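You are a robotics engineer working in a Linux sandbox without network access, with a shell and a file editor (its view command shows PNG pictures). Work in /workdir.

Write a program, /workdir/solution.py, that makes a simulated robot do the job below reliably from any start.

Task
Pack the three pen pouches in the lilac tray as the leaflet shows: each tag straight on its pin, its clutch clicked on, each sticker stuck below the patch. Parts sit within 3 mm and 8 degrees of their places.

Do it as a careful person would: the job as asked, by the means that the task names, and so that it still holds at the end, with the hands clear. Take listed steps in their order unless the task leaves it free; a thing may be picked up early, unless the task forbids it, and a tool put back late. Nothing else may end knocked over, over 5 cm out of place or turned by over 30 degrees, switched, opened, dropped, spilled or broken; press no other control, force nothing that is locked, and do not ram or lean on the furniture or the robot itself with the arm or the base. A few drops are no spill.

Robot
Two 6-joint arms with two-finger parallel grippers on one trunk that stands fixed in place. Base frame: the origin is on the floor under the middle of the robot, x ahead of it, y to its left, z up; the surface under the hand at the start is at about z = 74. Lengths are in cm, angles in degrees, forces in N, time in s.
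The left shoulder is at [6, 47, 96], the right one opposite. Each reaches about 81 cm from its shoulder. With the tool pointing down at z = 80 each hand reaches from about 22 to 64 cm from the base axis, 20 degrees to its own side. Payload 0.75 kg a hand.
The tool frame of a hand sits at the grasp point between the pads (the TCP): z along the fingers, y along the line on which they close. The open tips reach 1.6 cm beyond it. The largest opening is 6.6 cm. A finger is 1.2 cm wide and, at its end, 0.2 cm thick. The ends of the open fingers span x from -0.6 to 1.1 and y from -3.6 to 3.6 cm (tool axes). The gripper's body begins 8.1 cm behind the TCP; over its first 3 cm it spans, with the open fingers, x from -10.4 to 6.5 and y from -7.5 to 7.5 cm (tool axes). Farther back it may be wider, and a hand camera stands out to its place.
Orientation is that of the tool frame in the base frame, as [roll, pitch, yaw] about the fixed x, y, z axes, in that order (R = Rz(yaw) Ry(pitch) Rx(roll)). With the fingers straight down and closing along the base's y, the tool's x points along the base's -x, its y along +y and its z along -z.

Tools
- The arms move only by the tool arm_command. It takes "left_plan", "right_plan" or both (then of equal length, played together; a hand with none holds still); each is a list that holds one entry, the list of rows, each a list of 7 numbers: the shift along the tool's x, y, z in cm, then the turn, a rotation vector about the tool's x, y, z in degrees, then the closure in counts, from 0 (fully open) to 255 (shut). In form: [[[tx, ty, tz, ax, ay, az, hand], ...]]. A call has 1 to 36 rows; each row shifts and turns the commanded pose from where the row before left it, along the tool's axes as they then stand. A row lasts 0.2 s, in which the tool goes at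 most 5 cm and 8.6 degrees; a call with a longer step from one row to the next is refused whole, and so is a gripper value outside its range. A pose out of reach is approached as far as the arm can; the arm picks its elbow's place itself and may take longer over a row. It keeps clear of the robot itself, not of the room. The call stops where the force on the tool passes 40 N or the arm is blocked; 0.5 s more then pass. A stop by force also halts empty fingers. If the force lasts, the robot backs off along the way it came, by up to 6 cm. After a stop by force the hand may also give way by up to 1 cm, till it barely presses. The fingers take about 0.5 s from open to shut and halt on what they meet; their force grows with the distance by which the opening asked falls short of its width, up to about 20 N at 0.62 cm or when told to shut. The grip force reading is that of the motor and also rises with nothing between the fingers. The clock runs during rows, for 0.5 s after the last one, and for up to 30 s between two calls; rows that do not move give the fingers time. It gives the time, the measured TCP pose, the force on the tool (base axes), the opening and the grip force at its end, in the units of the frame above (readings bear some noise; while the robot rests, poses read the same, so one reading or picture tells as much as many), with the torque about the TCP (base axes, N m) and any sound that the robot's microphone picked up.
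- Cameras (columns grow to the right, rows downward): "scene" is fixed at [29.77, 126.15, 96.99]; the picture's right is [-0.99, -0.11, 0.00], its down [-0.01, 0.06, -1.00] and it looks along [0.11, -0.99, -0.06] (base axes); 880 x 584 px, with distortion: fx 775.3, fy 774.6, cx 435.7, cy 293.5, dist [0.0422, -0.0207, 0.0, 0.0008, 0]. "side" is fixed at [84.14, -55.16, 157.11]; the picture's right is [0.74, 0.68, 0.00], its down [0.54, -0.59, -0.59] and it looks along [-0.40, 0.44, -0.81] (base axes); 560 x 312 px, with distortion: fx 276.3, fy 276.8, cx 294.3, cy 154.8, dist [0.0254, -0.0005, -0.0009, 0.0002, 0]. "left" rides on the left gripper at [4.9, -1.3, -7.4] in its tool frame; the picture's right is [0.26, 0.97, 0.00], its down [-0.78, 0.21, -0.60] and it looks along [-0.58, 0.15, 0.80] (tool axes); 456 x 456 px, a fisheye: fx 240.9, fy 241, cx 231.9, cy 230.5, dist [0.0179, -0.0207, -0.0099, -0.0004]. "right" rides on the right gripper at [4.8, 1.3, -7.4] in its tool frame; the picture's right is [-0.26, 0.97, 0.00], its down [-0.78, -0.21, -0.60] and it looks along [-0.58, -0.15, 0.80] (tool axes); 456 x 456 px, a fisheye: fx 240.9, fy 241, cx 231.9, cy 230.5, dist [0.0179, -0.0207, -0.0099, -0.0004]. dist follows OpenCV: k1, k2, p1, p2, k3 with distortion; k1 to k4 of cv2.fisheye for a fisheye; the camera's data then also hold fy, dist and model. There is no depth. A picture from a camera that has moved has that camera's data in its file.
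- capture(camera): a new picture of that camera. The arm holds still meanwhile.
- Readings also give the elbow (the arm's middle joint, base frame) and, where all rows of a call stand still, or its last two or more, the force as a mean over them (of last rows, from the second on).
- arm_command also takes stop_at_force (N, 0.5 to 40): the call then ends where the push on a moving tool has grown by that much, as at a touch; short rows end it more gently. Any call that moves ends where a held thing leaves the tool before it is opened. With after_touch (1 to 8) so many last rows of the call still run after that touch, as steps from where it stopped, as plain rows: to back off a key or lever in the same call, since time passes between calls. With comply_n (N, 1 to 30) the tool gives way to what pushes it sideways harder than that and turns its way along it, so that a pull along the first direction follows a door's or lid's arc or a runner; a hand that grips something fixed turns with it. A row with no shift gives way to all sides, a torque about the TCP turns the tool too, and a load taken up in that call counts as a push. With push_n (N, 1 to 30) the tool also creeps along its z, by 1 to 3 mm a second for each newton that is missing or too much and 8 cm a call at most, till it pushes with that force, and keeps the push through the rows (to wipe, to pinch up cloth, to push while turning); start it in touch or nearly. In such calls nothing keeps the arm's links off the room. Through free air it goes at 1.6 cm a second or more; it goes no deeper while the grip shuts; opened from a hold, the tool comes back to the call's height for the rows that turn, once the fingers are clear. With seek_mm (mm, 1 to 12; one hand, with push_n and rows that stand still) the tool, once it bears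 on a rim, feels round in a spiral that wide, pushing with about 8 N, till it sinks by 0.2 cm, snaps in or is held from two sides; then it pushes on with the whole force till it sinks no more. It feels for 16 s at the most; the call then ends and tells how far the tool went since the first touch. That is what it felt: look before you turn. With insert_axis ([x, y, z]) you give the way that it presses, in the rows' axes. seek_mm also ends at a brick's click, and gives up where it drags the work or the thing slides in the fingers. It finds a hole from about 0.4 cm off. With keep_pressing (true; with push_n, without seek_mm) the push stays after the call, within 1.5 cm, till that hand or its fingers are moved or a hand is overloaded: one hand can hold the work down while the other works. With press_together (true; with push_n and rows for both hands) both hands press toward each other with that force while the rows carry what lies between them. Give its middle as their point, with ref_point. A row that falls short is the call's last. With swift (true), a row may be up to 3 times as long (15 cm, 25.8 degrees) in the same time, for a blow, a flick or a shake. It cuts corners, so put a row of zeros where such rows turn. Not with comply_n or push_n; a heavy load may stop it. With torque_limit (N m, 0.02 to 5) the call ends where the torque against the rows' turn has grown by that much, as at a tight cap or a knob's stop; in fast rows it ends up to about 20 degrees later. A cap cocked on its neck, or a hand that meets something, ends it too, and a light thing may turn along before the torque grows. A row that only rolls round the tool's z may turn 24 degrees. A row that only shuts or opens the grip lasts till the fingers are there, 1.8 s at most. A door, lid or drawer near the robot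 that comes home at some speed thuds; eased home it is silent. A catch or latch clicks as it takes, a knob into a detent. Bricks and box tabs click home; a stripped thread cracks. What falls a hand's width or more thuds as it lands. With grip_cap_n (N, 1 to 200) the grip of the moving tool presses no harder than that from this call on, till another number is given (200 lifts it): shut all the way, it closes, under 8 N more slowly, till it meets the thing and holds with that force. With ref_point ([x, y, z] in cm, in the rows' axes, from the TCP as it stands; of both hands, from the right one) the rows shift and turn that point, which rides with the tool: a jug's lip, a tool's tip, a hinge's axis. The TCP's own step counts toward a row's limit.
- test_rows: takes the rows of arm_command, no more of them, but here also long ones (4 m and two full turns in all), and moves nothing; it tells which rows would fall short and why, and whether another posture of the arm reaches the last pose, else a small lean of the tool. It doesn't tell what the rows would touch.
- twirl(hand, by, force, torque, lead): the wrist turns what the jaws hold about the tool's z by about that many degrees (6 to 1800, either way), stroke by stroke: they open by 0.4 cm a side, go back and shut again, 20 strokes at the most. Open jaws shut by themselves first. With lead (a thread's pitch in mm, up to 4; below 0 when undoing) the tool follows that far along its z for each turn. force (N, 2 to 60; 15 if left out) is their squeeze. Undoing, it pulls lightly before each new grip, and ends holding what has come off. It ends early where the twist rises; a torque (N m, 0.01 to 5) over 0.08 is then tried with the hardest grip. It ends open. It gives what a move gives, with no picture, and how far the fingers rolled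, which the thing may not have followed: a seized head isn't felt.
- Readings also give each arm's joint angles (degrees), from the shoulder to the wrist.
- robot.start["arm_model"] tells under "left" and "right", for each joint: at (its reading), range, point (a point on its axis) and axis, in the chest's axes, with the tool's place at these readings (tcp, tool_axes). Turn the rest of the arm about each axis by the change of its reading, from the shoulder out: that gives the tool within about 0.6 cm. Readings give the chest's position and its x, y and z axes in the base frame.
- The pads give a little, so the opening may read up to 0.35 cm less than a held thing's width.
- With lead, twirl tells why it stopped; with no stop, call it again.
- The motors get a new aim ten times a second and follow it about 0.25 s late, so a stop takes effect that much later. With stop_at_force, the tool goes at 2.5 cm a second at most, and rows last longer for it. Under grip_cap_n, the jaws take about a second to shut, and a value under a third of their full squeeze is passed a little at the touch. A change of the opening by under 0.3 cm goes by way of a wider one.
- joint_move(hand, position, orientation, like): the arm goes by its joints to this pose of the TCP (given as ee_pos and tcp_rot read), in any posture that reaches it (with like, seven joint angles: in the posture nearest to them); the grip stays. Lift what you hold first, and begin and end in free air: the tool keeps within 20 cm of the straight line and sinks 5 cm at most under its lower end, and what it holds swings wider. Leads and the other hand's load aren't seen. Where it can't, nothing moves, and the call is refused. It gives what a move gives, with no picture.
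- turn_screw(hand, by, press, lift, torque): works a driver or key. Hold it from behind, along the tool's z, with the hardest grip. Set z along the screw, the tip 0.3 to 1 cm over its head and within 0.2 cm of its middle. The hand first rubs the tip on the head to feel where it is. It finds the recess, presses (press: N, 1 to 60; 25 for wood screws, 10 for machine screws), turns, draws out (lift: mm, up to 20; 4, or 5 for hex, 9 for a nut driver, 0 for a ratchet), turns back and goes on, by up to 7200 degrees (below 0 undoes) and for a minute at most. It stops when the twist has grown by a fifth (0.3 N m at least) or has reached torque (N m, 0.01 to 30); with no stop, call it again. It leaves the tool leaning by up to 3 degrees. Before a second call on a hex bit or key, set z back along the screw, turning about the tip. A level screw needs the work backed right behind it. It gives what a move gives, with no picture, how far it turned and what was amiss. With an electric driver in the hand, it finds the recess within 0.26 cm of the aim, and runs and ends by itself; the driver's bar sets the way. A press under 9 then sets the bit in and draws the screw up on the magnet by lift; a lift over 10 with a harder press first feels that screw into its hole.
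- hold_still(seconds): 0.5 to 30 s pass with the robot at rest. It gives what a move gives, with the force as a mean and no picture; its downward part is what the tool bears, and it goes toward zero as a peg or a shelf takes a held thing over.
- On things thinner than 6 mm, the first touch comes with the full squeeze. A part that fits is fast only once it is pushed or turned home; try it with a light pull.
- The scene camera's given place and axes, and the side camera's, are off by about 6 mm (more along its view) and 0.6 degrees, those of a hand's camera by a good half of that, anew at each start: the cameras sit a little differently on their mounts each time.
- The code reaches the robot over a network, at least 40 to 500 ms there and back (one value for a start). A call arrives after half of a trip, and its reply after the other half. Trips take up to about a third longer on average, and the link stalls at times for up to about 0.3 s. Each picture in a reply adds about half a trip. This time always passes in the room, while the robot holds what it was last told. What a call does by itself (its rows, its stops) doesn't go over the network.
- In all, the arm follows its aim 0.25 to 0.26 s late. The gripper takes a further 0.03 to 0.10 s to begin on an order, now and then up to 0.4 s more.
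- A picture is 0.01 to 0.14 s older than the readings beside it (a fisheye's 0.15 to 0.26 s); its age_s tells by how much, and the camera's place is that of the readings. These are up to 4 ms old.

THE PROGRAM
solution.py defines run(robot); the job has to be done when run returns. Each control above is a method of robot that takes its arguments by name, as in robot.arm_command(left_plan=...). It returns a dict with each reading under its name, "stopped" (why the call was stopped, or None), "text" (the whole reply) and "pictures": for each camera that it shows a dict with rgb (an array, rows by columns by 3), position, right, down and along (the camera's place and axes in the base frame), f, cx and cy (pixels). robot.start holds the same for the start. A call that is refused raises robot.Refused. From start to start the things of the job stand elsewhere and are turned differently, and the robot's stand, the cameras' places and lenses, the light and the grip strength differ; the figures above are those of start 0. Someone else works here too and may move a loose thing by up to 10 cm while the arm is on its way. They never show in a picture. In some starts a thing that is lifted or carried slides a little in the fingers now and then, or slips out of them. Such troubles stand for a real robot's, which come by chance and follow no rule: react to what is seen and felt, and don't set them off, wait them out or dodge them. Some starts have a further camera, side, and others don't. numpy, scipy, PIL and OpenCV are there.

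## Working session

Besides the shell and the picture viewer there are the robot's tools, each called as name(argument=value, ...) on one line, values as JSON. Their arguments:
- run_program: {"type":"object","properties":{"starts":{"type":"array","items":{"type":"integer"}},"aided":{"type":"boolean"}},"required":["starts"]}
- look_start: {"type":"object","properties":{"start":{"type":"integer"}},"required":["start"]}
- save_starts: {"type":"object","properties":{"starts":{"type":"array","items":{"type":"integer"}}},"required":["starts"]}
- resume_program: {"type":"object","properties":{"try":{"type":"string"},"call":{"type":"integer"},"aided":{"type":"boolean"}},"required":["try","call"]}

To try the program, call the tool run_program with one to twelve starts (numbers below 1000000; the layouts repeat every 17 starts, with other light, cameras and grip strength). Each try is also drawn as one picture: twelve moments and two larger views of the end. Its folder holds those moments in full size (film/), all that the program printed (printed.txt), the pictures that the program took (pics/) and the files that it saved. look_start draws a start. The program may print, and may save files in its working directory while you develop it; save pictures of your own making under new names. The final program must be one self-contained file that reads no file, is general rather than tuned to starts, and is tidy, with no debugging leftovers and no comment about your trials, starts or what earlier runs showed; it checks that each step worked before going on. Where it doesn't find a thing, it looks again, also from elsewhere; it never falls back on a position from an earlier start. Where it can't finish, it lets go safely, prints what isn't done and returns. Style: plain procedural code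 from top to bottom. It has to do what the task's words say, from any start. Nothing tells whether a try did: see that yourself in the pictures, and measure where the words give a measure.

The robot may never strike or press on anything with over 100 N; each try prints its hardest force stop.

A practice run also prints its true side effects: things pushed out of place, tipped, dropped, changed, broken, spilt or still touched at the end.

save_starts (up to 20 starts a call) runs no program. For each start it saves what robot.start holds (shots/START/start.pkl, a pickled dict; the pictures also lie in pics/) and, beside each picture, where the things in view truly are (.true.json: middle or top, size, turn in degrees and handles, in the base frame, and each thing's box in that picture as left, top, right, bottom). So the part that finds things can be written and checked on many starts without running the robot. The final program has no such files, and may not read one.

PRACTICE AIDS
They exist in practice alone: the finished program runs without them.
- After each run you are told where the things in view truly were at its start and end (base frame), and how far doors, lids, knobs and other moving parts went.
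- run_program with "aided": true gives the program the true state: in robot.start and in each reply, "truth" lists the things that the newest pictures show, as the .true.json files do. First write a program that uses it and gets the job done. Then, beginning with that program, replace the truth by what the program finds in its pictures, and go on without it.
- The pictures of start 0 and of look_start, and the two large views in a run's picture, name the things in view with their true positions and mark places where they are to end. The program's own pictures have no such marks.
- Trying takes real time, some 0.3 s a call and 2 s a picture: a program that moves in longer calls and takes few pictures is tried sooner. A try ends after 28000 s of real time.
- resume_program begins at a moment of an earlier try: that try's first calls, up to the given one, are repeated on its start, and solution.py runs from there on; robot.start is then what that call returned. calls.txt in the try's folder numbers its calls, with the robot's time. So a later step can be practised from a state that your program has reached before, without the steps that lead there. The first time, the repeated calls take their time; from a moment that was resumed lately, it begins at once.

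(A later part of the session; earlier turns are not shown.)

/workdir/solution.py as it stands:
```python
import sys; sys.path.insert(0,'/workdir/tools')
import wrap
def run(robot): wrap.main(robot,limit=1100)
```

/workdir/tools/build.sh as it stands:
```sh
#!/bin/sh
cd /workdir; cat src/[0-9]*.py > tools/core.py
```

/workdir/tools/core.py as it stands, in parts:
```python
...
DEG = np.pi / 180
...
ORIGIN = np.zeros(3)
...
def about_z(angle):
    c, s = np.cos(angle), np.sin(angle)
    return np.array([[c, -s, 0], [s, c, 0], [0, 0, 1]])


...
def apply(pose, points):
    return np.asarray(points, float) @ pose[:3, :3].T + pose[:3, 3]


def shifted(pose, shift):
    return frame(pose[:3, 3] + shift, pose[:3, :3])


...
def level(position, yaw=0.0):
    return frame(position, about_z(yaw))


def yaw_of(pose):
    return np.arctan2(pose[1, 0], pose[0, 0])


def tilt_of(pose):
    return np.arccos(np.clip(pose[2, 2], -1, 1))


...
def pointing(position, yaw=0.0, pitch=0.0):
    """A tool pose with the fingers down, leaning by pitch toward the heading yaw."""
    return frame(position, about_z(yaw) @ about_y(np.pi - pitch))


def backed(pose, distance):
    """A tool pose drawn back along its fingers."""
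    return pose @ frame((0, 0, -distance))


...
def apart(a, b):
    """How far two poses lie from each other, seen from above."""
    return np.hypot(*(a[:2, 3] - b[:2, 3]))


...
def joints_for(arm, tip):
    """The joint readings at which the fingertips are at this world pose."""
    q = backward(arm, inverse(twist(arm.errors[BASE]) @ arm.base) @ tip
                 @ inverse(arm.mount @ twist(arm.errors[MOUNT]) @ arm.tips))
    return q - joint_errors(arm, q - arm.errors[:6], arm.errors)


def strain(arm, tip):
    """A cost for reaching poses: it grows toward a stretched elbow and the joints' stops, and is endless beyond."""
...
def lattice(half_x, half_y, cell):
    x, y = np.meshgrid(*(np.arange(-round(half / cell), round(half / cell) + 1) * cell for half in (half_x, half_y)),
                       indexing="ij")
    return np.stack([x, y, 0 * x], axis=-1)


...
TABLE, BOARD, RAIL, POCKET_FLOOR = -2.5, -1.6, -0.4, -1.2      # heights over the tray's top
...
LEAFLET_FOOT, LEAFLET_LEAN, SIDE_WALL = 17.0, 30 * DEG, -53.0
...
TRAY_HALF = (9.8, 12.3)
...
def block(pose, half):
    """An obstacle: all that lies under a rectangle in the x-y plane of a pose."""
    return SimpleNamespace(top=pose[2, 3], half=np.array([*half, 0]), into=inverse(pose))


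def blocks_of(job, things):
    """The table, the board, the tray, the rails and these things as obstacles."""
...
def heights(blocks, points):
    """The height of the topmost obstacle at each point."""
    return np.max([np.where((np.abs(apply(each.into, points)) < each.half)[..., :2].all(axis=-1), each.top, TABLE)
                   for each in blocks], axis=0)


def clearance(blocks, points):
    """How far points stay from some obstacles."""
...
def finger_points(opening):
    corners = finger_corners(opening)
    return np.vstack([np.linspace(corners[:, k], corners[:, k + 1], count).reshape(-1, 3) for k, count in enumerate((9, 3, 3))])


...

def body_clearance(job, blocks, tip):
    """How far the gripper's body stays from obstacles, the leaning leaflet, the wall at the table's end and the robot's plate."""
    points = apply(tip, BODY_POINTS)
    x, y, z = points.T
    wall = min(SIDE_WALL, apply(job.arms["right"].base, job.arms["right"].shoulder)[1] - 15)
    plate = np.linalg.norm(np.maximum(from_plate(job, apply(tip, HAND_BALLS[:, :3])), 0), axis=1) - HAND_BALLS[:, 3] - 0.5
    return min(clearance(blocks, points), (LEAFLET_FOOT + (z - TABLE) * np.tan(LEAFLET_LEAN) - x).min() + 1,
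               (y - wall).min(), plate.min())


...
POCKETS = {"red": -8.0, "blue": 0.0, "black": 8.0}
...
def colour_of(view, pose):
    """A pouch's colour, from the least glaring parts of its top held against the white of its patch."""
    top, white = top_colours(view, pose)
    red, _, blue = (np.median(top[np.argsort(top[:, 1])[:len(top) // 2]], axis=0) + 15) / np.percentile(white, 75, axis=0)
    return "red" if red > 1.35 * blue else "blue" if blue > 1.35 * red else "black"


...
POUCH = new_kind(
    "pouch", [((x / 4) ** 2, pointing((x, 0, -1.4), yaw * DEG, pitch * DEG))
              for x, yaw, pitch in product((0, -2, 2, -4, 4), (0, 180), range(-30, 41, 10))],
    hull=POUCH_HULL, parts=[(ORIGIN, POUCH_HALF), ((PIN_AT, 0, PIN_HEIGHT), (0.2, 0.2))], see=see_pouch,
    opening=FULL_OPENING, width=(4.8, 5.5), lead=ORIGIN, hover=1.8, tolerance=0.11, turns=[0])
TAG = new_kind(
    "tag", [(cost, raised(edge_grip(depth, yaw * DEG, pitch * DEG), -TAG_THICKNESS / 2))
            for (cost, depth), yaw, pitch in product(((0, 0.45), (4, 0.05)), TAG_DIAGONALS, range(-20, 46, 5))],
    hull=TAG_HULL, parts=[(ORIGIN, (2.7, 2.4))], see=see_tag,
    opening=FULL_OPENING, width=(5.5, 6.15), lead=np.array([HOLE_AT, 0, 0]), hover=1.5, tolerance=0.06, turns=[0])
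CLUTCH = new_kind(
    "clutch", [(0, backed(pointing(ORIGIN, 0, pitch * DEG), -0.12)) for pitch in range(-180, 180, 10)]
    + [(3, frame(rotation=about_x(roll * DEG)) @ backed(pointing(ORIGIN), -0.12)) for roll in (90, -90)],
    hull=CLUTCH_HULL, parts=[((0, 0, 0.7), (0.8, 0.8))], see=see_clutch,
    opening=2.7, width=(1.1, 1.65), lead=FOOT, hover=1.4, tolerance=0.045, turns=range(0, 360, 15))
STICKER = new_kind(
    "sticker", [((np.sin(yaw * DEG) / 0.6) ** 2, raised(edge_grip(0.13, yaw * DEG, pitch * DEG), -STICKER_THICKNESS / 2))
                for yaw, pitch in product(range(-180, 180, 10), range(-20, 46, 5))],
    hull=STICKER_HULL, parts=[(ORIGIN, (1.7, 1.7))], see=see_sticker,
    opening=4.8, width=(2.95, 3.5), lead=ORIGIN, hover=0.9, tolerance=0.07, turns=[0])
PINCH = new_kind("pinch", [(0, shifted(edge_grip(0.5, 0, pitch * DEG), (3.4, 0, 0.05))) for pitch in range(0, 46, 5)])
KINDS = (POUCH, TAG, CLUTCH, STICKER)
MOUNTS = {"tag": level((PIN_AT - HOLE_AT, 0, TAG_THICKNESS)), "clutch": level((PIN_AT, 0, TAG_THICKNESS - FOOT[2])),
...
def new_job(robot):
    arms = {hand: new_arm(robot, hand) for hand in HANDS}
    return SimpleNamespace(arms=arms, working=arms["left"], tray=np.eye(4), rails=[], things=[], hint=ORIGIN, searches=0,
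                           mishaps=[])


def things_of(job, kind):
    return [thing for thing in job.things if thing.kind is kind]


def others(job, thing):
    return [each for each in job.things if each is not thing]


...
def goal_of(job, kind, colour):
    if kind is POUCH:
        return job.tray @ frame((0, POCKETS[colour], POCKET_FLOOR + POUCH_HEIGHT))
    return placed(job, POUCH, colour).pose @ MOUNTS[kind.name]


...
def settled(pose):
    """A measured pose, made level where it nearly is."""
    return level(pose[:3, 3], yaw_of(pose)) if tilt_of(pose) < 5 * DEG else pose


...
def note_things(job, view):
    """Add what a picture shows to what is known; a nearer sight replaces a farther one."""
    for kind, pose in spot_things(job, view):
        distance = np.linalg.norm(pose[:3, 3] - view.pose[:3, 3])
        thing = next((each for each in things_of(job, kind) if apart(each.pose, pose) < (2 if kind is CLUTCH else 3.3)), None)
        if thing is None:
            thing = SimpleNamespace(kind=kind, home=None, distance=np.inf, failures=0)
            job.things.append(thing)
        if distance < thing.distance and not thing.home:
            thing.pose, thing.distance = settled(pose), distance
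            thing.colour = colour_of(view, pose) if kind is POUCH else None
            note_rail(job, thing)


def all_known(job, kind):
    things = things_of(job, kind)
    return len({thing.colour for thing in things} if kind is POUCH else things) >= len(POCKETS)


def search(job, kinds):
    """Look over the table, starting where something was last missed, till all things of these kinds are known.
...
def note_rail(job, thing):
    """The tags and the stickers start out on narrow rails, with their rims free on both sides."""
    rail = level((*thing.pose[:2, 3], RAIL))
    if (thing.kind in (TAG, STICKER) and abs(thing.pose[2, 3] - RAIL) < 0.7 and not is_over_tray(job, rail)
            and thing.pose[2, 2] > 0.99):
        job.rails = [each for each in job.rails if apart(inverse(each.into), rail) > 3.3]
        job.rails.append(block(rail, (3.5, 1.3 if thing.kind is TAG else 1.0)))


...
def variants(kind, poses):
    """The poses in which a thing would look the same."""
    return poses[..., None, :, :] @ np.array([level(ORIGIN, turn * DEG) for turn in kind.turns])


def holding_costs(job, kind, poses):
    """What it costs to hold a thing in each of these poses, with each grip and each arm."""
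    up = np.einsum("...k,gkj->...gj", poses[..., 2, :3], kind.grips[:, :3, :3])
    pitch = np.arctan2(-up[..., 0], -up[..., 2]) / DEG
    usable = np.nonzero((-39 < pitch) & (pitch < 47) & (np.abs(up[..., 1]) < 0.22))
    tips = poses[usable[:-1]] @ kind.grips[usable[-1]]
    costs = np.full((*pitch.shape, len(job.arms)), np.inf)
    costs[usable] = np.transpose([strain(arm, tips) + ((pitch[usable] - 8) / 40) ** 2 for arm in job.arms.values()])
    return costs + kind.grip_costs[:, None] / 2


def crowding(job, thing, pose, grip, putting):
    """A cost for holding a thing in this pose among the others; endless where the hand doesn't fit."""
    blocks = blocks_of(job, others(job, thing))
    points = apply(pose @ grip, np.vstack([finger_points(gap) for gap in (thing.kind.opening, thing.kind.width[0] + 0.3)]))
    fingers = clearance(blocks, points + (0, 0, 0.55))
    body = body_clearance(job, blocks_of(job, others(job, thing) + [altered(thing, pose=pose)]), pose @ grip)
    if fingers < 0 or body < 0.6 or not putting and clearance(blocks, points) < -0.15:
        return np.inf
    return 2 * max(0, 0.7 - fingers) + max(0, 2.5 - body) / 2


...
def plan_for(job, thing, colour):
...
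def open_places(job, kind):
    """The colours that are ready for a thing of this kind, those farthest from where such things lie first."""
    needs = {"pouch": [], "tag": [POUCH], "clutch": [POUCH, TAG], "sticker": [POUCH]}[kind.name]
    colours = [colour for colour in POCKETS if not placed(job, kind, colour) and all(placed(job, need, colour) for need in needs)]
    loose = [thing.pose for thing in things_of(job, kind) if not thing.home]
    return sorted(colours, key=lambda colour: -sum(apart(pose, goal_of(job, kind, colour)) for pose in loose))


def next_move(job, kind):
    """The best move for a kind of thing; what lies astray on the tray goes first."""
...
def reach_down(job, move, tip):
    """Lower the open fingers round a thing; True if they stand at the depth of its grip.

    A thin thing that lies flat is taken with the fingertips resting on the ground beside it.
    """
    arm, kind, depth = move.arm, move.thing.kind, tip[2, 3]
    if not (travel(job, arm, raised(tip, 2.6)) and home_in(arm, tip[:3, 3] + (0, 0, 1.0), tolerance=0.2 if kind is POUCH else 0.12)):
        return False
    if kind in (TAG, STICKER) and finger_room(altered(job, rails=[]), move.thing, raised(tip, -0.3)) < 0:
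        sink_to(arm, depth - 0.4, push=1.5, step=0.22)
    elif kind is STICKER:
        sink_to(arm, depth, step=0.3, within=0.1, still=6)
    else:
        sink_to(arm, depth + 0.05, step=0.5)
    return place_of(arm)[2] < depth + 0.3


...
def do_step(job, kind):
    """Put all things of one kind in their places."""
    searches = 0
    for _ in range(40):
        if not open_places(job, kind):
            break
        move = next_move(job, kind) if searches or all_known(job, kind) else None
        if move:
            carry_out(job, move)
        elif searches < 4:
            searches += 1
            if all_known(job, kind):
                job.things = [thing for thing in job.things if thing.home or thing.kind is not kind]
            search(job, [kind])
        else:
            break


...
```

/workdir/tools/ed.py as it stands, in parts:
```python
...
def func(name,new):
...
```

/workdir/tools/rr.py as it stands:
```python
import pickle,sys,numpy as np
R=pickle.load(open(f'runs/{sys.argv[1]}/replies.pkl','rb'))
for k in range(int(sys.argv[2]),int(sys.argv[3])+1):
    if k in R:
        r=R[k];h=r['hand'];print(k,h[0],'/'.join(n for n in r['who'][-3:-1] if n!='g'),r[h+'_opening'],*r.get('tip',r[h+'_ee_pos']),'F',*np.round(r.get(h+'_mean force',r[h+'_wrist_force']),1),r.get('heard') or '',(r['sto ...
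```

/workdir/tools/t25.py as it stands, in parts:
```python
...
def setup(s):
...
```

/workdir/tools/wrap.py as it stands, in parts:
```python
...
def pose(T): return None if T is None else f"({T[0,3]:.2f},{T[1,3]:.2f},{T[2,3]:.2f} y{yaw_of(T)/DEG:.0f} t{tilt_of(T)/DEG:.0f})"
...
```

View /workdir/v/a.png

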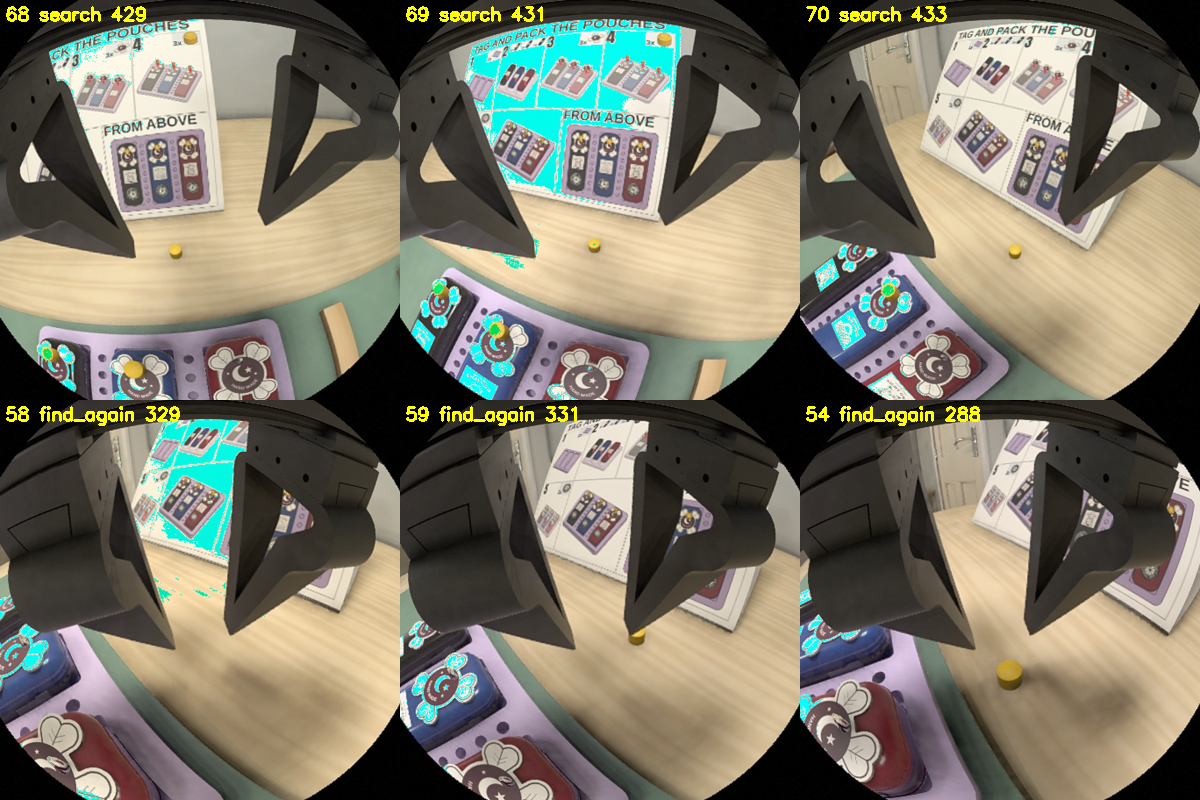

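```bash
cd /workdir/tools && cat > t34.py <<'E'
from dev import *; from tr import truth as tru
import json,glob,re
out={}
for f in glob.glob('/workdir/shots/*/pics/*.true.json')+glob.glob('/workdir/runs/*/pics/*.true.json'):
    s=int(re.search(r'(?:shots/|_start)(\d+)',f).group(1))
    for t in json.load(open(f))['things']:
        if 'leaflet' in t['name']: out[s]=t
for f in glob.glob('/workdir/runs/*/log.pkl'):
    s=int(re.search(r'(?:shots/|_start)(\d+)',f).group(1))
    if s in out: continue
    try: L=pickle.load(open(f,'rb'))
    except Exception: continue
    for l in L:
        try:
            for t in l[2]['truth'] or []:
                if 'leaflet' in t['name']: out[s]=t
        except Exception: pass
for s in sorted(out,key=lambda s:s%17):
    T=tru(s%17);C=np.array([*[t for t in T if 'tray' in t['name']][0]['centre'][:2],76.5]);t=out[s]
    c=np.array(t['centre'])-C;y=(t['yaw']+90)*DEG
    a,b=[c+about_z(y)@(-t['size'][1]/2,k*21,0) for k in(1,-1)]
    print(s%17,s,C[:2],np.round(c,1),t['size'],t['yaw']+90,np.round(a[:2],1),np.round(b[:2],1))
E
python3 t34.py | cut -c1-1500; ls /workdir/shots
```

```text
0 0 [ 43.3 -12.5] [32.7  5.3 10.8] [42.0, 19.3, 26.5] -11.0 [27.2 27.8] [ 19.2 -13.5]
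0 17 [ 43.3 -12.5] [32.7  5.3 10.8] [42.0, 19.3, 26.5] -11.0 [27.2 27.8] [ 19.2 -13.5]
2 36 [53.3  2.5] [35.6 -3.2 10.8] [42.0, 19.3, 26.5] 15.0 [20.8 14.6] [ 31.7 -26. ]
2 19 [53.3  2.5] [35.6 -3.2 10.8] [42.0, 19.3, 26.5] 15.0 [20.8 14.6] [ 31.7 -26. ]
4 38 [53.3 -2.5] [35.8 -6.6 10.8] [42.0, 19.3, 26.5] 2.0 [25.4 14.1] [ 26.9 -27.9]
5 22 [43.3  2.5] [37.2 -5.4 10.8] [42.0, 19.3, 26.5] 11.0 [23.7 13.4] [ 31.7 -27.9]
5 39 [43.3  2.5] [37.2 -5.4 10.8] [42.0, 19.3, 26.5] 11.0 [23.7 13.4] [ 31.7 -27.9]
6 23 [ 48.3 -17.5] [34.4 -6.4 10.8] [42.0, 19.3, 26.5] 0.0 [24.8 14.6] [ 24.8 -27.4]
10 27 [ 43.3 -27.5] [34.  -8.9 10.8] [42.0, 19.3, 26.5] -7.0 [27.  13.1] [ 21.9 -28.6]
10 44 [ 43.3 -27.5] [34.  -8.9 10.8] [42.0, 19.3, 26.5] -7.0 [27.  13.1] [ 21.9 -28.6]
10 61 [ 43.3 -27.5] [34.  -8.9 10.8] [42.0, 19.3, 26.5] -7.0 [27.  13.1] [ 21.9 -28.6]
12 46 [43.3 -7.5] [36.3 10.  10.8] [42.0, 19.3, 26.5] -1.0 [27.  31.2] [ 26.3 -10.8]
12 63 [43.3 -7.5] [36.3 10.  10.8] [42.0, 19.3, 26.5] -1.0 [27.  31.2] [ 26.3 -10.8]
15 15 [ 43.3 -12.5] [34.1  7.7 10.8] [42.0, 19.3, 26.5] 3.0 [23.4 28.2] [ 25.6 -13.8]
0
1
10
11
12
13
14
15
16
2
3
4
5
6
7
8
9
```

```bash
cd /workdir && awk '$1>=173 && $1<=260' runs/047_start63/trace.txt | cut -c1-200 | head -50; python3 tools/rr.py 047_start63 219 226 | cut -c1-200
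```

```text
173  tray (-0.06,-0.05,0.03 y0 t0)
173  CHECK v38 pouch black True (-0.15,0.08,0.09 y-0 t0) T(-0.1,8.0,0.9 y0 t0)
173 MOVE review none
173 MOVE tag right 2 (-0.76,-19.01,-0.28 y-7 t0) y45p20 > black y51p20
176  seen v39 True (-0.79,-18.96,-0.31 y-4 t0) T(-0.8,-19.0,-0.3 y-4 t0)
179  home True [ 0.05 -0.06  0.23] 2c drag 4.0
182  reached True [ 0.01 -0.09 -0.12] F 0.2
185  picked (-0.01,-0.01,0.15 y-0 t0) 5.85
187  held v40 (-0.02,-0.05,0.11 y-1 t0) (4.38,7.68,3.92 y-1 t1) T(4.4,7.7,3.9 y0 t1)
187  patch (-0.11,8.01,2.03 y-0 t0)
198  home True [ 0.06  0.11 -0.  ] 10c drag 3.5
203  held v41 (-0.00,-0.00,0.00 y-0 t0) (5.08,8.31,3.10 y0 t1) T(5.1,8.3,3.0 y0 t2)
203  lowered False [0.27 0.31 0.98] [-5.15 -5.57  8.28]
206  held v42 (-0.00,-0.00,0.01 y0 t0) (4.60,7.85,4.09 y0 t1) T(4.6,7.9,4.0 y0 t2)
206  patch (-0.00,8.03,2.03 y0 t0)
209  home True [0.06 0.03 0.07] 2c drag 2.8
213  held v43 (0.00,0.00,-0.00 y-0 t0) (5.06,8.09,2.88 y1 t0) T(5.0,8.1,2.8 y1 t2)
213  lowered True [0.14 0.04 0.76] [0.92 1.13 3.21]
217  patch (0.00,8.06,2.03 y0 t0)
217  CHECK v44 tag black True (0.07,0.02,-0.02 y0 t0) T(5.0,8.1,2.1 y1 t0)
217 MOVE tag right 2 (-7.42,-19.01,-0.21 y1 t0) y52p5 > blue y51p5
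219  seen v45 True (-7.38,-18.97,-0.34 y3 t0) T(-7.4,-19.0,-0.3 y3 t0)
221  home True [-0.02  0.11  0.06] 1c drag 3.6
223  reached False [0.04 0.15 0.37] F 5.0
225  picked None 6.6
225 MOVE tag right 2 (5.84,-19.02,-0.25 y1 t0) y52p5 > blue y51p5
227  seen v46 True (5.84,-18.98,-0.32 y2 t0) T(5.8,-19.0,-0.3 y2 t0)
231  home True [-0.07  0.02  0.24] 3c drag 3.7
234  reached True [ 0.02 -0.    0.06] F -0.5
237  picked (0.03,0.03,-0.01 y-0 t0) 5.85
239  held v47 (-0.03,-0.05,0.06 y0 t0) (4.77,0.02,4.40 y0 t0) T(4.8,0.0,4.3 y0 t1)
239  patch (0.03,-0.16,2.02 y-0 t0)
246  home True [ 0.09 -0.   -0.02] 6c drag 3.5
249  held v48 (-0.00,-0.00,0.00 y0 t0) (4.98,-0.21,2.63 y-0 t1) T(5.0,-0.2,2.6 y0 t1)
249  lowered True [ 0.03 -0.01  0.49] [-5.47 -4.65  2.86]
253  patch (-0.00,-0.16,2.04 y-0 t0)
253  CHECK v49 tag blue True (0.01,-0.04,-0.03 y1 t0) T(4.9,-0.2,2.1 y1 t0)
253 MOVE tag right 3 (-7.38,-18.97,-0.34 y3 t0) y54p-10 > red y51p-10
255  seen v50 True (-7.42,-18.99,-0.36 y3 t0) T(-7.4,-19.0,-0.3 y3 t0)
258  home True [-0.09 -0.07  0.11] 2c drag 3.5
220 r travel/go 6.59 -7.39 -18.89 1.85 F 0.8 1.1 3.9  
221 r home_in 6.59 -7.39 -18.86 0.26 F -0.1 0.7 3.6  
222 r reach_down/sink_to 6.59 -7.4 -18.86 -0.19 F -0.1 0.4 3.2  
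223 r reach_down/sink_to 6.58 -7.34 -18.82 -0.43 F 0.2 0.3 8.6  
224 r pick/let_go 6.6 -7.34 -18.82 -0.43 F -0.1 0.4 9.9  
225 r rise/go 6.6 -7.01 -18.84 2.39 F 0.5 0.9 -5.8  
226 r travel/go 6.6 5.5 -19.22 1.88 F 1.2 0.1 3.7  
```

```bash
cd /workdir && cat tools/ed.py && cat > /tmp/e1.py <<'E'
import sys; sys.path.insert(0,'/workdir/tools')
from ed import *
rep('''        thing = next((each for each in things_of(job, kind) if apart(each.pose, pose) < (2 if kind is CLUTCH else 3.3)), None)
        if thing is None:
            thing = SimpleNamespace(kind=kind, home=None, distance=np.inf, failures=0)
            job.things.append(thing)
        if distance < thing.distance and not thing.home:
            thing.pose, thing.distance = settled(pose), distance
            thing.colour = colour_of(view, pose) if kind is POUCH else None
            note_rail(job, thing)
''','''        thing = next((each for each in job.things if (each.kind is kind or each.kind in DISCS and kind in DISCS)
                      and apart(each.pose, pose) < (2 if kind is CLUTCH else 3.3)), None)
        if thing is None:
            thing = SimpleNamespace(home=None, distance=np.inf, failures=0)
            job.things.append(thing)
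        if distance < thing.distance and not thing.home:
            thing.kind, thing.pose, thing.distance = kind, settled(pose), distance
            thing.colour = colour_of(view, pose) if kind is POUCH else None
            note_rail(job, thing)
            job.before_leaflet.append(pose[:2, 3])
''')
rep('KINDS = (POUCH, TAG, CLUTCH, STICKER)','KINDS, DISCS = (POUCH, TAG, CLUTCH, STICKER), (TAG, STICKER)')
rep("(thing.kind in (TAG, STICKER) and abs","(thing.kind in DISCS and abs")
rep("if kind in (TAG, STICKER) and finger_room","if kind in DISCS and finger_room")
rep("mishaps=[])","mishaps=[], before_leaflet=[ORIGIN[:2]])")
rep('''def body_clearance(job''','''def leaflet_foot(job, y):
    """How near the leaflet's foot may come: it stands about square to the tray, beyond all that has been seen on the table."""
    seen_x, seen_y = np.transpose(job.before_leaflet)
    return np.maximum(LEAFLET_FOOT, (seen_x + 1.5 - 0.27 * np.abs(y[:, None] - seen_y)).max(axis=1))


def body_clearance(job''')
rep("(LEAFLET_FOOT + (z - TABLE) * np.tan(LEAFLET_LEAN) - x)","(leaflet_foot(job, y) + (z - TABLE) * np.tan(LEAFLET_LEAN) - x)")
E
python3 /tmp/e1.py && sh tools/build.sh && cd tools && cat > t35.py <<'E'
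# Monte-Carlo: a clutch or pouch moved by up to 10 cm; is there a plan?
from t25 import *
rng=np.random.default_rng(int(sys.argv[2]));kind={'c':CLUTCH,'p':POUCH}[sys.argv[1]];bad=0;n=0
def finish(job,k):
    for t,c in zip(things_of(job,k),POCKETS):
        c=t.colour or c;t.pose=goal_of(job,k,c);t.home=c
for s in range(17):
    for rep in range(int(sys.argv[3])):
        job=setup(s)
        if kind is CLUTCH: finish(job,POUCH);finish(job,TAG)
        for _ in range(200):
            t=things_of(job,kind)[rng.integers(3)];a=rng.uniform(0,6.28);r=rng.uniform(4,10);p=shifted(t.pose,(r*np.cos(a),r*np.sin(a),0))
            pts=apply(level(p[:3,3],yaw_of(p)),lattice(*((1,1) if kind is CLUTCH else (8.4,2.7)),0.5)).reshape(-1,3)
            h=heights(blocks_of(job,others(job,t)),pts)
            if np.ptp(h)<0.05 and h[0]<BOARD+.05 and pts[:,0].min()>-20 and pts[:,0].max()<23 and abs(pts[:,1]).max()<50:
                p[2,3]=h[0]+(0.7 if kind is CLUTCH else 3.2);t.pose=p;break
        job.before_leaflet+=[x.pose[:2,3] for x in job.things];n+=1;out=[]
        for k in range(14):
            if not open_places(job,kind): break
            m=next_move(job,kind)
            if not m: bad+=1;print(s,job.arms['right'].base[:2,3],'NONE',[(np.round(x.pose[:3,3],1).tolist(),round(yaw_of(x.pose)/DEG),round(tilt_of(x.pose)/DEG)) for x in things_of(job,kind) if not x.home],flush=True);break
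            x=m.thing;x.pose=m.rest;x.home=m.colour
print(bad,n)
E
(python3 t35.py c 1 8 > /tmp/c.txt 2>&1 &) ; timeout 550 python3 t35.py p 1 6; cat /tmp/c.txt
```

```text
import glob
def rep(a,b,n=1):
    hits=[f for f in glob.glob('/workdir/src/*.py') if a in open(f).read()]
    assert len(hits)==1,(len(hits),a[:70])
    s=open(hits[0]).read();assert s.count(a)==n,(s.count(a),a[:70]);open(hits[0],'w').write(s.replace(a,b))
def func(name,new):
    import re
    for f in glob.glob('/workdir/src/*.py'):
        s=open(f).read();m=re.search(r'^def '+name+r'\(.*?(?=^\S|\Z)',s,re.S|re.M)
        if m:
            old=m.group(0);tail=old[len(old.rstrip('\n')):]
            open(f,'w').write(s[:m.start()]+(new.strip('\n')+tail if new.strip() else '')+s[m.end():]);return
    raise KeyError(name)
4 [-53.3   2.5] NONE [([2.6, 23.7, 1.6], 179, 0), ([-0.8, 18.0, 1.5], -1, 0)]
6 [-48.3  17.5] NONE [([2.5, 23.4, 1.6], 175, 0), ([-0.8, 18.0, 1.5], -1, 0), ([-0.1, 42.0, 2.1], -59, 0)]
8 [-48.3   2.5] NONE [([-1.2, 26.5, 1.5], 2, 0), ([-3.9, 20.8, 1.6], -1, 0)]
8 [-48.3   2.5] NONE [([-1.2, 26.5, 1.5], 2, 0), ([-4.2, 20.8, 1.6], -1, 0)]
8 [-48.3   2.5] NONE [([-1.2, 26.5, 1.5], 2, 0), ([-4.2, 20.5, 1.6], -1, 0)]
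9 [-43.3  17.5] NONE [([-1.2, 26.5, 1.5], 2, 0), ([-3.9, 20.9, 1.6], -1, 0), ([1.2, 40.0, 2.4], 76, 0)]
9 [-43.3  17.5] NONE [([-1.2, 26.5, 1.5], 2, 0), ([2.2, 20.7, 1.6], -1, 0), ([1.2, 40.0, 2.4], 76, 0)]
14 [-48.3  12.5] NONE [([-4.3, 27.6, 1.5], 5, 0), ([-1.3, 21.8, 1.6], 5, 0)]
8 102
Traceback (most recent call last):
  File "/workdir/tools/t35.py", line 12, in <module>
    t=things_of(job,kind)[rng.integers(3)];a=rng.uniform(0,6.28);r=rng.uniform(4,10);p=shifted(t.pose,(r*np.cos(a),r*np.sin(a),0))
      ~~~~~~~~~~~~~~~~~~~^^^^^^^^^^^^^^^^^
IndexError: list index out of range
```

```bash
cd /workdir/tools && sed -i 's/things_of(job,kind)\[rng.integers(3)\]/things_of(job,kind)[rng.integers(len(things_of(job,kind)))]/; s/if not open_places(job,kind): break/if all(x.home for x in things_of(job,kind)): break/' t35.py && (python3 t35.py c 2 10 > /tmp/c.txt 2>&1 &) ; timeout 550 python3 t35.py c 1 10; cat /tmp/c.txt
```

```text
4 [-53.3   2.5] NONE [([12.6, -9.3, -1.8], 29, 0)]
4 [-53.3   2.5] NONE [([20.6, -17.3, -1.8], 29, 0)]
4 [-53.3   2.5] NONE [([20.2, -9.5, -1.8], 29, 0)]
4 [-53.3   2.5] NONE [([18.0, -13.1, -1.8], 29, 0)]
4 170
4 [-53.3   2.5] NONE [([19.3, -16.3, -1.8], 29, 0)]
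4 [-53.3   2.5] NONE [([13.5, -8.8, -1.8], 29, 0)]
4 [-53.3   2.5] NONE [([12.8, -5.4, -1.8], 29, 0)]
4 [-53.3   2.5] NONE [([13.4, -7.2, -1.8], 29, 0)]
4 [-53.3   2.5] NONE [([16.1, -9.7, -1.8], 29, 0)]
14 [-48.3  12.5] NONE [([14.4, 1.6, -1.8], 29, 0)]
14 [-48.3  12.5] NONE [([15.9, -1.5, -1.8], 29, 0)]
```

```bash
cd /workdir && cat > /tmp/e1.py <<'E'
import sys; sys.path.insert(0,'/workdir/tools')
from ed import *
rep("if fingers < 0 or body < 0.6 or","if fingers < 0 or body < -0.3 or")
rep("return 2 * max(0, 0.7 - fingers) + max(0, 2.5 - body) / 2","return 2 * max(0, 0.7 - fingers) + max(0, 2.5 - body) / 2 + 40 * max(0, 0.6 - body)")
rep("for x, yaw, pitch in product((0, -2, 2, -4, 4), (0, 180)","for x, yaw, pitch in product((0, -2, 2, -4, 4, -6.2, 6.2), (0, 180)")
rep('"pouch", [((x / 4) ** 2, ','"pouch", [((x / 4) ** 4 + abs(x) / 8, ')
E
python3 /tmp/e1.py && sh tools/build.sh && cd tools && (python3 t35.py p 1 6 > /tmp/c.txt 2>&1 &) ; cd /workdir/tools; timeout 550 python3 t35.py c 2 10; sleep 20; cat /tmp/c.txt
```

```text
4 [-53.3   2.5] NONE [([19.3, -16.3, -1.8], 29, 0)]
4 [-53.3   2.5] NONE [([13.5, -8.8, -1.8], 29, 0)]
4 [-53.3   2.5] NONE [([12.8, -5.4, -1.8], 29, 0)]
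4 [-53.3   2.5] NONE [([13.4, -7.2, -1.8], 29, 0)]
4 [-53.3   2.5] NONE [([16.1, -9.7, -1.8], 29, 0)]
5 170
0 102
```

```bash
cd /workdir/tools && cat > t36.py <<'E'
from t25 import *
job=setup(4)
for k in (POUCH,TAG):
    for t,c in zip(things_of(job,k),POCKETS):
        c=t.colour or c;t.pose=goal_of(job,k,c);t.home=c
t=things_of(job,CLUTCH)[0];arm=job.arms['right']
for xy in ((13.5,-8.8),(16.1,-9.7),(19.3,-16.3)):
    t.pose=level((*xy,-1.85));job.before_leaflet=[t.pose[:2,3]];print(xy)
    for pitch in (25,30,35,40,45):
        o=[]
        for yaw in (0,15,30,45,60):
            tip=backed(pointing(t.pose[:3,3],yaw*DEG,pitch*DEG),-.12)
            o.append(f"{strain(arm,tip):5.1f}/{body_clearance(job,blocks_of(job,others(job,t)),tip):4.1f}/{body_clearance(job,[block(level((0,0,TABLE)),(999,999))],tip):4.1f}")
        print(pitch,' '.join(o))
E
python3 t36.py
```

```text
(13.5, -8.8)
25   inf/ 0.8/ 5.4   inf/ 0.7/ 5.1   inf/ 0.7/ 3.8   inf/ 1.5/ 3.2   inf/ 1.7/ 3.2
30   inf/-0.1/ 4.5   inf/-0.1/ 4.5   inf/ 0.1/ 4.5   inf/ 0.9/ 4.3   inf/ 2.0/ 4.0
35   inf/-0.9/ 3.7   inf/-0.9/ 3.7   2.8/ 0.3/ 3.7   inf/ 0.5/ 3.7   inf/ 1.6/ 3.7
40   inf/-1.6/ 2.9   1.9/-1.6/ 2.9   1.0/-0.5/ 2.9   1.8/ 0.6/ 2.9   inf/ 0.8/ 2.9
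45   inf/-1.8/ 2.0   1.1/-2.3/ 2.0   1.4/-1.4/ 2.0   1.0/-0.1/ 2.0   inf/ 0.2/ 2.0
(16.1, -9.7)
25   inf/ 0.7/ 4.2   inf/ 0.7/ 2.5   inf/ 0.9/ 1.2   inf/ 0.8/ 0.8   inf/ 0.8/ 0.8
30   inf/-0.1/ 4.5   inf/-0.1/ 3.9   inf/ 1.0/ 2.5   inf/ 1.3/ 1.7   inf/ 1.9/ 1.9
35   inf/-0.9/ 3.7   inf/-0.9/ 3.7   inf/ 0.4/ 3.7   inf/ 1.2/ 2.7   inf/ 1.6/ 2.4
40   inf/-1.6/ 2.9   inf/-1.4/ 2.9   inf/-0.6/ 2.9   inf/ 0.8/ 2.9   inf/ 0.8/ 2.9
45   inf/-2.2/ 2.0   inf/-1.5/ 2.0   2.5/-1.4/ 2.0   inf/ 0.6/ 2.0   inf/ 0.4/ 2.0
(19.3, -16.3)
25   inf/ 2.1/ 2.8   inf/ 1.5/ 1.5   inf/ 0.8/ 0.8   inf/ 0.8/ 0.8   inf/ 0.8/ 0.8
30   inf/ 1.4/ 4.2   inf/ 1.3/ 2.8   inf/ 2.0/ 2.0   inf/ 1.7/ 1.7   inf/ 1.1/ 1.1
35   inf/ 0.5/ 3.7   inf/ 1.2/ 3.7   inf/ 1.6/ 3.0   inf/ 1.6/ 2.5   inf/ 0.7/ 0.7
40   inf/ 0.2/ 2.9   inf/ 0.8/ 2.9   inf/ 0.8/ 2.9   inf/ 0.8/ 2.9   inf/ 0.2/ 0.2
45   inf/-0.1/ 2.0   2.9/ 0.2/ 2.0   2.8/-0.1/ 2.0   inf/ 0.9/ 2.0   inf/-0.3/-0.3
```

```bash
cd /workdir && cat > /tmp/e1.py <<'E'
import sys; sys.path.insert(0,'/workdir/tools')
from ed import *
func('next_move','''
def next_move(job, kind):
    """The best move for a kind of thing; what lies on the tray or has to be reached across it goes first."""
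    loose = [thing for thing in things_of(job, kind) if not thing.home and thing.failures < 5]
    awkward = [thing for thing in loose if thing.pose[0, 3] > -TRAY_HALF[0] and abs(thing.pose[1, 3]) < TRAY_HALF[1] + 3]
    for things, colour in product((awkward, loose), open_places(job, kind)):
        moves = [move for move in (plan_for(job, thing, colour) for thing in things) if move]
        if moves:
            return min(moves, key=lambda move: move.cost + 2 * move.thing.failures)
    return None
''')
E
python3 /tmp/e1.py && sh tools/build.sh && cd tools && (python3 t35.py c 1 10 > /tmp/c.txt 2>&1 &) ; cd /workdir/tools; timeout 550 python3 t35.py c 2 10; sleep 10; cat /tmp/c.txt
```

```text
4 [-53.3   2.5] NONE [([19.3, -16.3, -1.8], 29, 0)]
4 [-53.3   2.5] NONE [([13.5, -8.8, -1.8], 29, 0)]
4 [-53.3   2.5] NONE [([12.8, -5.4, -1.8], 29, 0)]
4 [-53.3   2.5] NONE [([13.4, -7.2, -1.8], 29, 0)]
4 [-53.3   2.5] NONE [([16.1, -9.7, -1.8], 29, 0)]
5 170
4 [-53.3   2.5] NONE [([12.6, -9.3, -1.8], 29, 0)]
4 [-53.3   2.5] NONE [([20.6, -17.3, -1.8], 29, 0)]
4 [-53.3   2.5] NONE [([20.2, -9.5, -1.8], 29, 0)]
4 [-53.3   2.5] NONE [([18.0, -13.1, -1.8], 29, 0)]
4 170
```

```bash
cd /workdir/tools && cat > t36.py <<'E'
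from t25 import *
job=setup(4)
for k in (POUCH,TAG):
    for t,c in zip(things_of(job,k),POCKETS):
        c=t.colour or c;t.pose=goal_of(job,k,c);t.home=c
t=things_of(job,CLUTCH)[0];arm=job.arms['right'];print([pose[:3,3] for pose in [x.pose for x in things_of(job,CLUTCH)]])
for xy in ((13.5,-8.8),(16.1,-9.7),(19.3,-16.3)):
    t.pose=level((*xy,-1.8),29*DEG);job.before_leaflet=[t.pose[:2,3]];print(xy)
    P=variants(CLUTCH,t.pose);c=holding_costs(job,CLUTCH,P)
    for i,g,a in np.argwhere(np.isfinite(c)):
        tip=P[i]@CLUTCH.grips[g];blocks=blocks_of(job,others(job,t))
        pts=apply(tip,np.vstack([finger_points(gap) for gap in (2.7,1.4)]))
        print(a,np.round(tip[:3,2],2),round(c[i,g,a],1),crowding(job,t,P[i],CLUTCH.grips[g],0),round(clearance(blocks,pts),2),round(body_clearance(job,blocks,tip),2))
E
python3 t36.py
```

```text
[array([-16.3, -34. ,  -1.9]), array([ 13.7, -13.8,  -1.9])]
(13.5, -8.8)
0 [ 0.56  0.31 -0.77] 1.6 inf -1.19 -0.41
0 [ 0.46  0.45 -0.77] 2.3 inf -1.19 0.36
0 [ 0.62  0.16 -0.77] 2.7 inf -0.65 -1.6
(16.1, -9.7)
(19.3, -16.3)
```

```bash
cd /workdir && cat > /tmp/e1.py <<'E'
import sys; sys.path.insert(0,'/workdir/tools')
from ed import *
rep("usable = np.nonzero((-39 < pitch) & (pitch < 47) & (np.abs(up[..., 1]) < 0.22))","usable = np.nonzero((-39 < pitch) & (pitch < 53) & (np.abs(up[..., 1]) < 0.22))")
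rep("costs[usable] = np.transpose([strain(arm, tips) + ((pitch[usable] - 8) / 40) ** 2 for arm in job.arms.values()])",
"""leaning = ((pitch[usable] - 8) / 40) ** 2 + 20 * (pitch[usable] > 47)
    costs[usable] = np.transpose([strain(arm, tips) + leaning for arm in job.arms.values()])""")
rep('''            if all_known(job, kind):
                job.things = [thing for thing in job.things if thing.home or thing.kind is not kind]
            search(job, [kind])
''','''            doubted = KINDS if all_known(job, kind) else []
            job.things = [thing for thing in job.things if thing.home or not doubted]
            search(job, doubted or [kind])
''')
E
python3 /tmp/e1.py && sh tools/build.sh && cd tools && (python3 t35.py c 1 10 > /tmp/c.txt 2>&1 &) ; cd /workdir/tools; timeout 550 python3 t35.py c 2 10; sleep 10; cat /tmp/c.txt
```

```text
4 [-53.3   2.5] NONE [([19.3, -16.3, -1.8], 29, 0)]
4 [-53.3   2.5] NONE [([13.5, -8.8, -1.8], 29, 0)]
4 [-53.3   2.5] NONE [([12.8, -5.4, -1.8], 29, 0)]
4 [-53.3   2.5] NONE [([13.4, -7.2, -1.8], 29, 0)]
4 [-53.3   2.5] NONE [([16.1, -9.7, -1.8], 29, 0)]
5 170
4 [-53.3   2.5] NONE [([12.6, -9.3, -1.8], 29, 0)]
4 [-53.3   2.5] NONE [([20.6, -17.3, -1.8], 29, 0)]
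4 [-53.3   2.5] NONE [([20.2, -9.5, -1.8], 29, 0)]
4 [-53.3   2.5] NONE [([18.0, -13.1, -1.8], 29, 0)]
4 170
```

```bash
cd /workdir/tools && python3 t36.py; python3 - <<'E'
import sys; sys.path.insert(0,'/workdir/tools')
from t25 import *
job=setup(4);arm=job.arms['right']
for xy in ((16.1,-9.7),(19.3,-16.3)):
  for p in (40,45,50,55):
    tip=backed(pointing((*xy,-1.8),29*DEG,p*DEG),-.12);print(xy,p,np.round(joints_for(arm,tip)/DEG),strain(arm,tip))
E
```

```text
[array([-16.3, -34. ,  -1.9]), array([ 13.7, -13.8,  -1.9])]
(13.5, -8.8)
0 [ 0.56  0.31 -0.77] 1.6 inf -1.19 -0.41
0 [ 0.46  0.45 -0.77] 2.3 inf -1.19 0.36
0 [ 0.55  0.53 -0.64] 22.9 inf -1.76 -0.47
0 [ 0.39  0.66 -0.64] 24.3 inf -0.54 0.05
0 [ 0.62  0.16 -0.77] 2.7 inf -0.65 -1.6
0 [ 0.74  0.19 -0.64] 22.3 inf -1.65 -2.44
(16.1, -9.7)
0 [ 0.55  0.53 -0.64] 24.1 inf -0.15 -0.15
0 [ 0.74  0.19 -0.64] 24.0 inf 0.08 -1.83
(19.3, -16.3)
0 [ 0.67  0.37 -0.64] 23.9 inf 0.25 -0.45
0 [ 0.74  0.19 -0.64] 23.1 inf 0.25 -0.35
(16.1, -9.7) 40 [29. 70. 38.  0. 32. -1.] inf
(16.1, -9.7) 45 [29. 67. 47.  1. 21. -1.] 2.3999410599451796
(16.1, -9.7) 50 [29. 65. 53.  1. 11. -1.] inf
(16.1, -9.7) 55 [29. 65. 58.  6.  2. -6.] inf
(19.3, -16.3) 40 [ 22.  71.  37.   9.  33. -13.] inf
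(19.3, -16.3) 45 [ 21.  67.  46.  14.  22. -19.] 2.6505209644236087
(19.3, -16.3) 50 [ 21.  66.  53.  27.  13. -31.] 2.7549033839010577
(19.3, -16.3) 55 [ 21.  65.  57.  65.   7. -70.] inf
```

```bash
cd /workdir && cat > /tmp/e1.py <<'E'
import sys; sys.path.insert(0,'/workdir/tools')
from ed import *
rep("(pitch < 53)","(pitch < 47)")
rep("""leaning = ((pitch[usable] - 8) / 40) ** 2 + 20 * (pitch[usable] > 47)
    costs[usable] = np.transpose([strain(arm, tips) + leaning for arm in job.arms.values()])""",
"costs[usable] = np.transpose([strain(arm, tips) + ((pitch[usable] - 8) / 40) ** 2 for arm in job.arms.values()])")
rep("for pitch in range(-180, 180, 10)]\n    + [(3,","for pitch in (*range(-180, 180, 10), 35, 45)]\n    + [(3,")
E
python3 /tmp/e1.py && sh tools/build.sh && cd tools && (python3 t35.py c 1 10 > /tmp/c.txt 2>&1 &) ; cd /workdir/tools; timeout 550 python3 t35.py c 2 10; sleep 10; cat /tmp/c.txt;  awk '$1>=600' ../runs/047_start39/trace.txt | cut -c1-200
```

```text
4 [-53.3   2.5] NONE [([13.5, -8.8, -1.8], 29, 0)]
4 [-53.3   2.5] NONE [([12.8, -5.4, -1.8], 29, 0)]
4 [-53.3   2.5] NONE [([13.4, -7.2, -1.8], 29, 0)]
4 [-53.3   2.5] NONE [([16.1, -9.7, -1.8], 29, 0)]
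4 170
4 [-53.3   2.5] NONE [([12.6, -9.3, -1.8], 29, 0)]
4 [-53.3   2.5] NONE [([20.6, -17.3, -1.8], 29, 0)]
4 [-53.3   2.5] NONE [([20.2, -9.5, -1.8], 29, 0)]
3 170
603  patch (0.09,-8.21,2.04 y-0 t0)
603  CHECK v84 sticker red True (-0.07,-0.04,-0.02 y0 t0) T(-5.0,-8.2,2.1 y0 t0)
603 MOVE review none
606  patch (0.12,-8.24,2.04 y-0 t0)
606  CHECK v85 tag red True (0.09,-0.04,-0.04 y2 t0) T(5.1,-8.2,2.1 y3 t0)
608  patch (0.21,-0.38,2.01 y0 t0)
608  CHECK v86 tag blue True (0.07,-0.12,-0.02 y5 t0) T(5.2,-0.4,2.1 y6 t0)
612  patch (0.19,7.72,1.96 y-0 t0)
612  CHECK v87 tag black True (0.06,-0.09,-0.09 y1 t0) T(5.1,7.7,2.1 y1 t0)
614  patch (0.11,-8.15,1.97 y-0 t0)
614  CHECK v88 sticker red True (-0.06,-0.05,-0.05 y-0 t0) T(-5.0,-8.2,2.1 y0 t0)
616  patch (0.16,-0.30,2.04 y0 t0)
616  CHECK v89 sticker blue True (0.03,-0.03,-0.14 y0 t0) T(-4.9,-0.3,2.1 y1 t0)
618  patch (0.16,7.73,2.02 y-0 t0)
618  CHECK v90 sticker black True (0.17,0.10,-0.19 y0 t0) T(-4.8,7.9,2.1 y-1 t0)
```

```bash
cd /workdir
cp tools/core.py solution.py && python3 -m pyflakes solution.py 2>/dev/null; python3 -c "import ast;ast.parse(open('solution.py').read())"; wc solution.py
```

```text
 1774 11431 86921 solution.py
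```

run_program(starts=[103,109])

```text
start 103: the program ran to its end; ended at 1352 s after 587 calls; force stops 0; side effects: none; picture: runs/048_start103/film.png
truly, at the start (base frame, cm): black pen pouch middle [51.7, 15.5, 77.0], turned -107.0 degrees; small hang tag middle [40.9, -31.5, 76.2], turned -87.0 degrees; domed sticker middle [40.9, -46.1, 76.3], turned -90.0 degrees; blue pen pouch middle [47.5, 5.5, 77.0], turned -91.0 degrees; small hang tag middle [47.5, -31.5, 76.2], turned -94.0 degrees; domed sticker middle [47.5, -46.1, 76.3], turned -90.0 degrees; red pen pouch middle [48.4, 28.0, 76.8], turned 67.0 degrees; small hang tag middle [54.1, -31.5, 76.2], turned -88.0 degrees; domed sticker middle [54.1, -46.1, 76.3], turned -90.0 degrees; pin clutch middle [31.5, -35.4, 74.6], turned 151.0 degrees; pin clutch middle [69.4, -32.6, 74.6], turned -175.0 degrees; pin clutch middle [33.7, -17.0, 74.6], turned 4.0 degrees; lilac packing tray middle [48.3, -12.5, 75.7], turned -90.0 degrees; green work board middle [47.5, -12.5, 75.0], turned -90.0 degrees
truly, at the end (base frame, cm): black pen pouch middle [48.6, -4.6, 77.4], turned -90.0 degrees; small hang tag middle [53.4, -20.6, 78.6], turned -86.0 degrees; domed sticker middle [43.4, -20.7, 78.6], turned -89.0 degrees; blue pen pouch middle [48.6, -12.7, 77.4], turned -90.0 degrees; small hang tag middle [53.5, -4.6, 78.6], turned -87.0 degrees; domed sticker middle [43.6, -12.7, 78.6], turned -90.0 degrees; red pen pouch middle [48.5, -20.6, 77.4], turned -89.0 degrees; small hang tag middle [53.6, -12.7, 78.6], turned -88.0 degrees; domed sticker middle [43.5, -4.7, 78.6], turned -89.0 degrees; pin clutch middle [54.7, -20.6, 79.3], turned 167.0 degrees; pin clutch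 middle [54.8, -4.6, 79.3], turned -144.0 degrees; pin clutch middle [54.9, -12.7, 79.3], turned 34.0 degrees

start 109: the program ran to its end; ended at 1976 s after 724 calls; force stops 0; side effects: none; picture: runs/048_start109/film.png
truly, at the start (base frame, cm): black pen pouch middle [42.1, 19.0, 77.0], turned -88.0 degrees; small hang tag middle [35.9, -26.5, 76.2], turned -87.0 degrees; domed sticker middle [35.9, -41.1, 76.3], turned -90.0 degrees; blue pen pouch middle [42.5, 10.5, 77.0], turned -91.0 degrees; small hang tag middle [42.5, -26.5, 76.2], turned -94.0 degrees; domed sticker middle [42.5, -41.1, 76.3], turned -90.0 degrees; red pen pouch middle [46.1, 40.5, 76.1], turned -88.0 degrees; small hang tag middle [49.1, -26.5, 76.2], turned -88.0 degrees; domed sticker middle [49.1, -41.1, 76.3], turned -90.0 degrees; pin clutch middle [63.4, -45.3, 74.6], turned -66.0 degrees; pin clutch middle [57.6, -29.7, 74.6], turned -91.0 degrees; pin clutch middle [29.7, -27.2, 74.6], turned -85.0 degrees; lilac packing tray middle [43.3, -7.5, 75.7], turned -90.0 degrees; green work board middle [42.5, -7.5, 75.0], turned -90.0 degrees
truly, at the end (base frame, cm): black pen pouch middle [43.7, 0.8, 77.4], turned -90.0 degrees; small hang tag middle [48.6, -7.2, 78.6], turned -88.0 degrees; domed sticker middle [37.7, -15.2, 78.6], turned -90.0 degrees; blue pen pouch middle [43.6, -7.2, 77.4], turned -90.0 degrees; small hang tag middle [48.6, 0.7, 78.6], turned -88.0 degrees; domed sticker middle [38.6, -7.1, 78.7], turned -89.0 degrees; red pen pouch middle [43.6, -15.4, 77.4], turned -90.0 degrees; small hang tag middle [48.5, -15.5, 78.6], turned -85.0 degrees; domed sticker middle [38.6, 0.7, 78.6], turned -89.0 degrees; pin clutch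 middle [49.9, -7.2, 79.3], turned -20.0 degrees; pin clutch middle [49.9, 0.8, 79.3], turned -61.0 degrees; pin clutch middle [49.9, -15.4, 79.3], turned -39.0 degrees
Not done: the red pouch's sticker isn't in its place.
```

```bash
cd /workdir && cat runs/048_start109/printed.txt; ls runs/048_start109/pics | grep png | tail -48 | tr '\n' ' '; head -5 runs/048_start109/calls.txt | cut -c1-300; grep -n -i -E "left the|stop" runs/048_start109/calls.txt | cut -c1-200 | head; cat tools/mont.py
```

```text
Not done: the red pouch's sticker isn't in its place.
685_left.png 687_left.png 690_right.png 692_right.png 694_right.png 696_right.png 698_right.png 700_right.png 702_right.png 704_right.png 707_right.png 709_right.png 712_left.png 714_left.png 716_left.png 719_right.png 721_right.png 723_right.png 725_right.png 727_right.png 729_right.png 731_right.png 733_right.png 737_left.png 739_left.png 741_left.png 744_right.png 746_right.png 748_right.png 750_right.png 752_right.png 754_right.png 756_right.png 758_right.png 760_right.png 762_right.png 764_right.png 766_right.png 769_right.png 771_right.png 773_right.png 775_right.png 777_right.png 780_left.png 782_left.png 784_left.png 787_right.png 789_right.png 1 3.8 s arm_command
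2 7.5 s arm_command
3 8.1 s capture
4 13.2 s arm_command
5 13.7 s capture
import cv2,numpy as np,sys
def mont(ims,out,cols=3,sc=1.0,labels=None):
    o=[]
    for i,a in enumerate(ims):
        a=cv2.resize(np.ascontiguousarray(a),None,fx=sc,fy=sc,interpolation=cv2.INTER_CUBIC)
        cv2.putText(a,str(labels[i] if labels else i),(5,20),0,0.6,(0,255,255),2); o.append(a)
    H=max(a.shape[0] for a in o);W=max(a.shape[1] for a in o)
    o=[cv2.copyMakeBorder(a,0,H-a.shape[0],0,W-a.shape[1],0) for a in o]
    while len(o)%cols: o.append(o[0]*0)
    cv2.imwrite(out,np.vstack([np.hstack(o[i:i+cols]) for i in range(0,len(o),cols)]))
```

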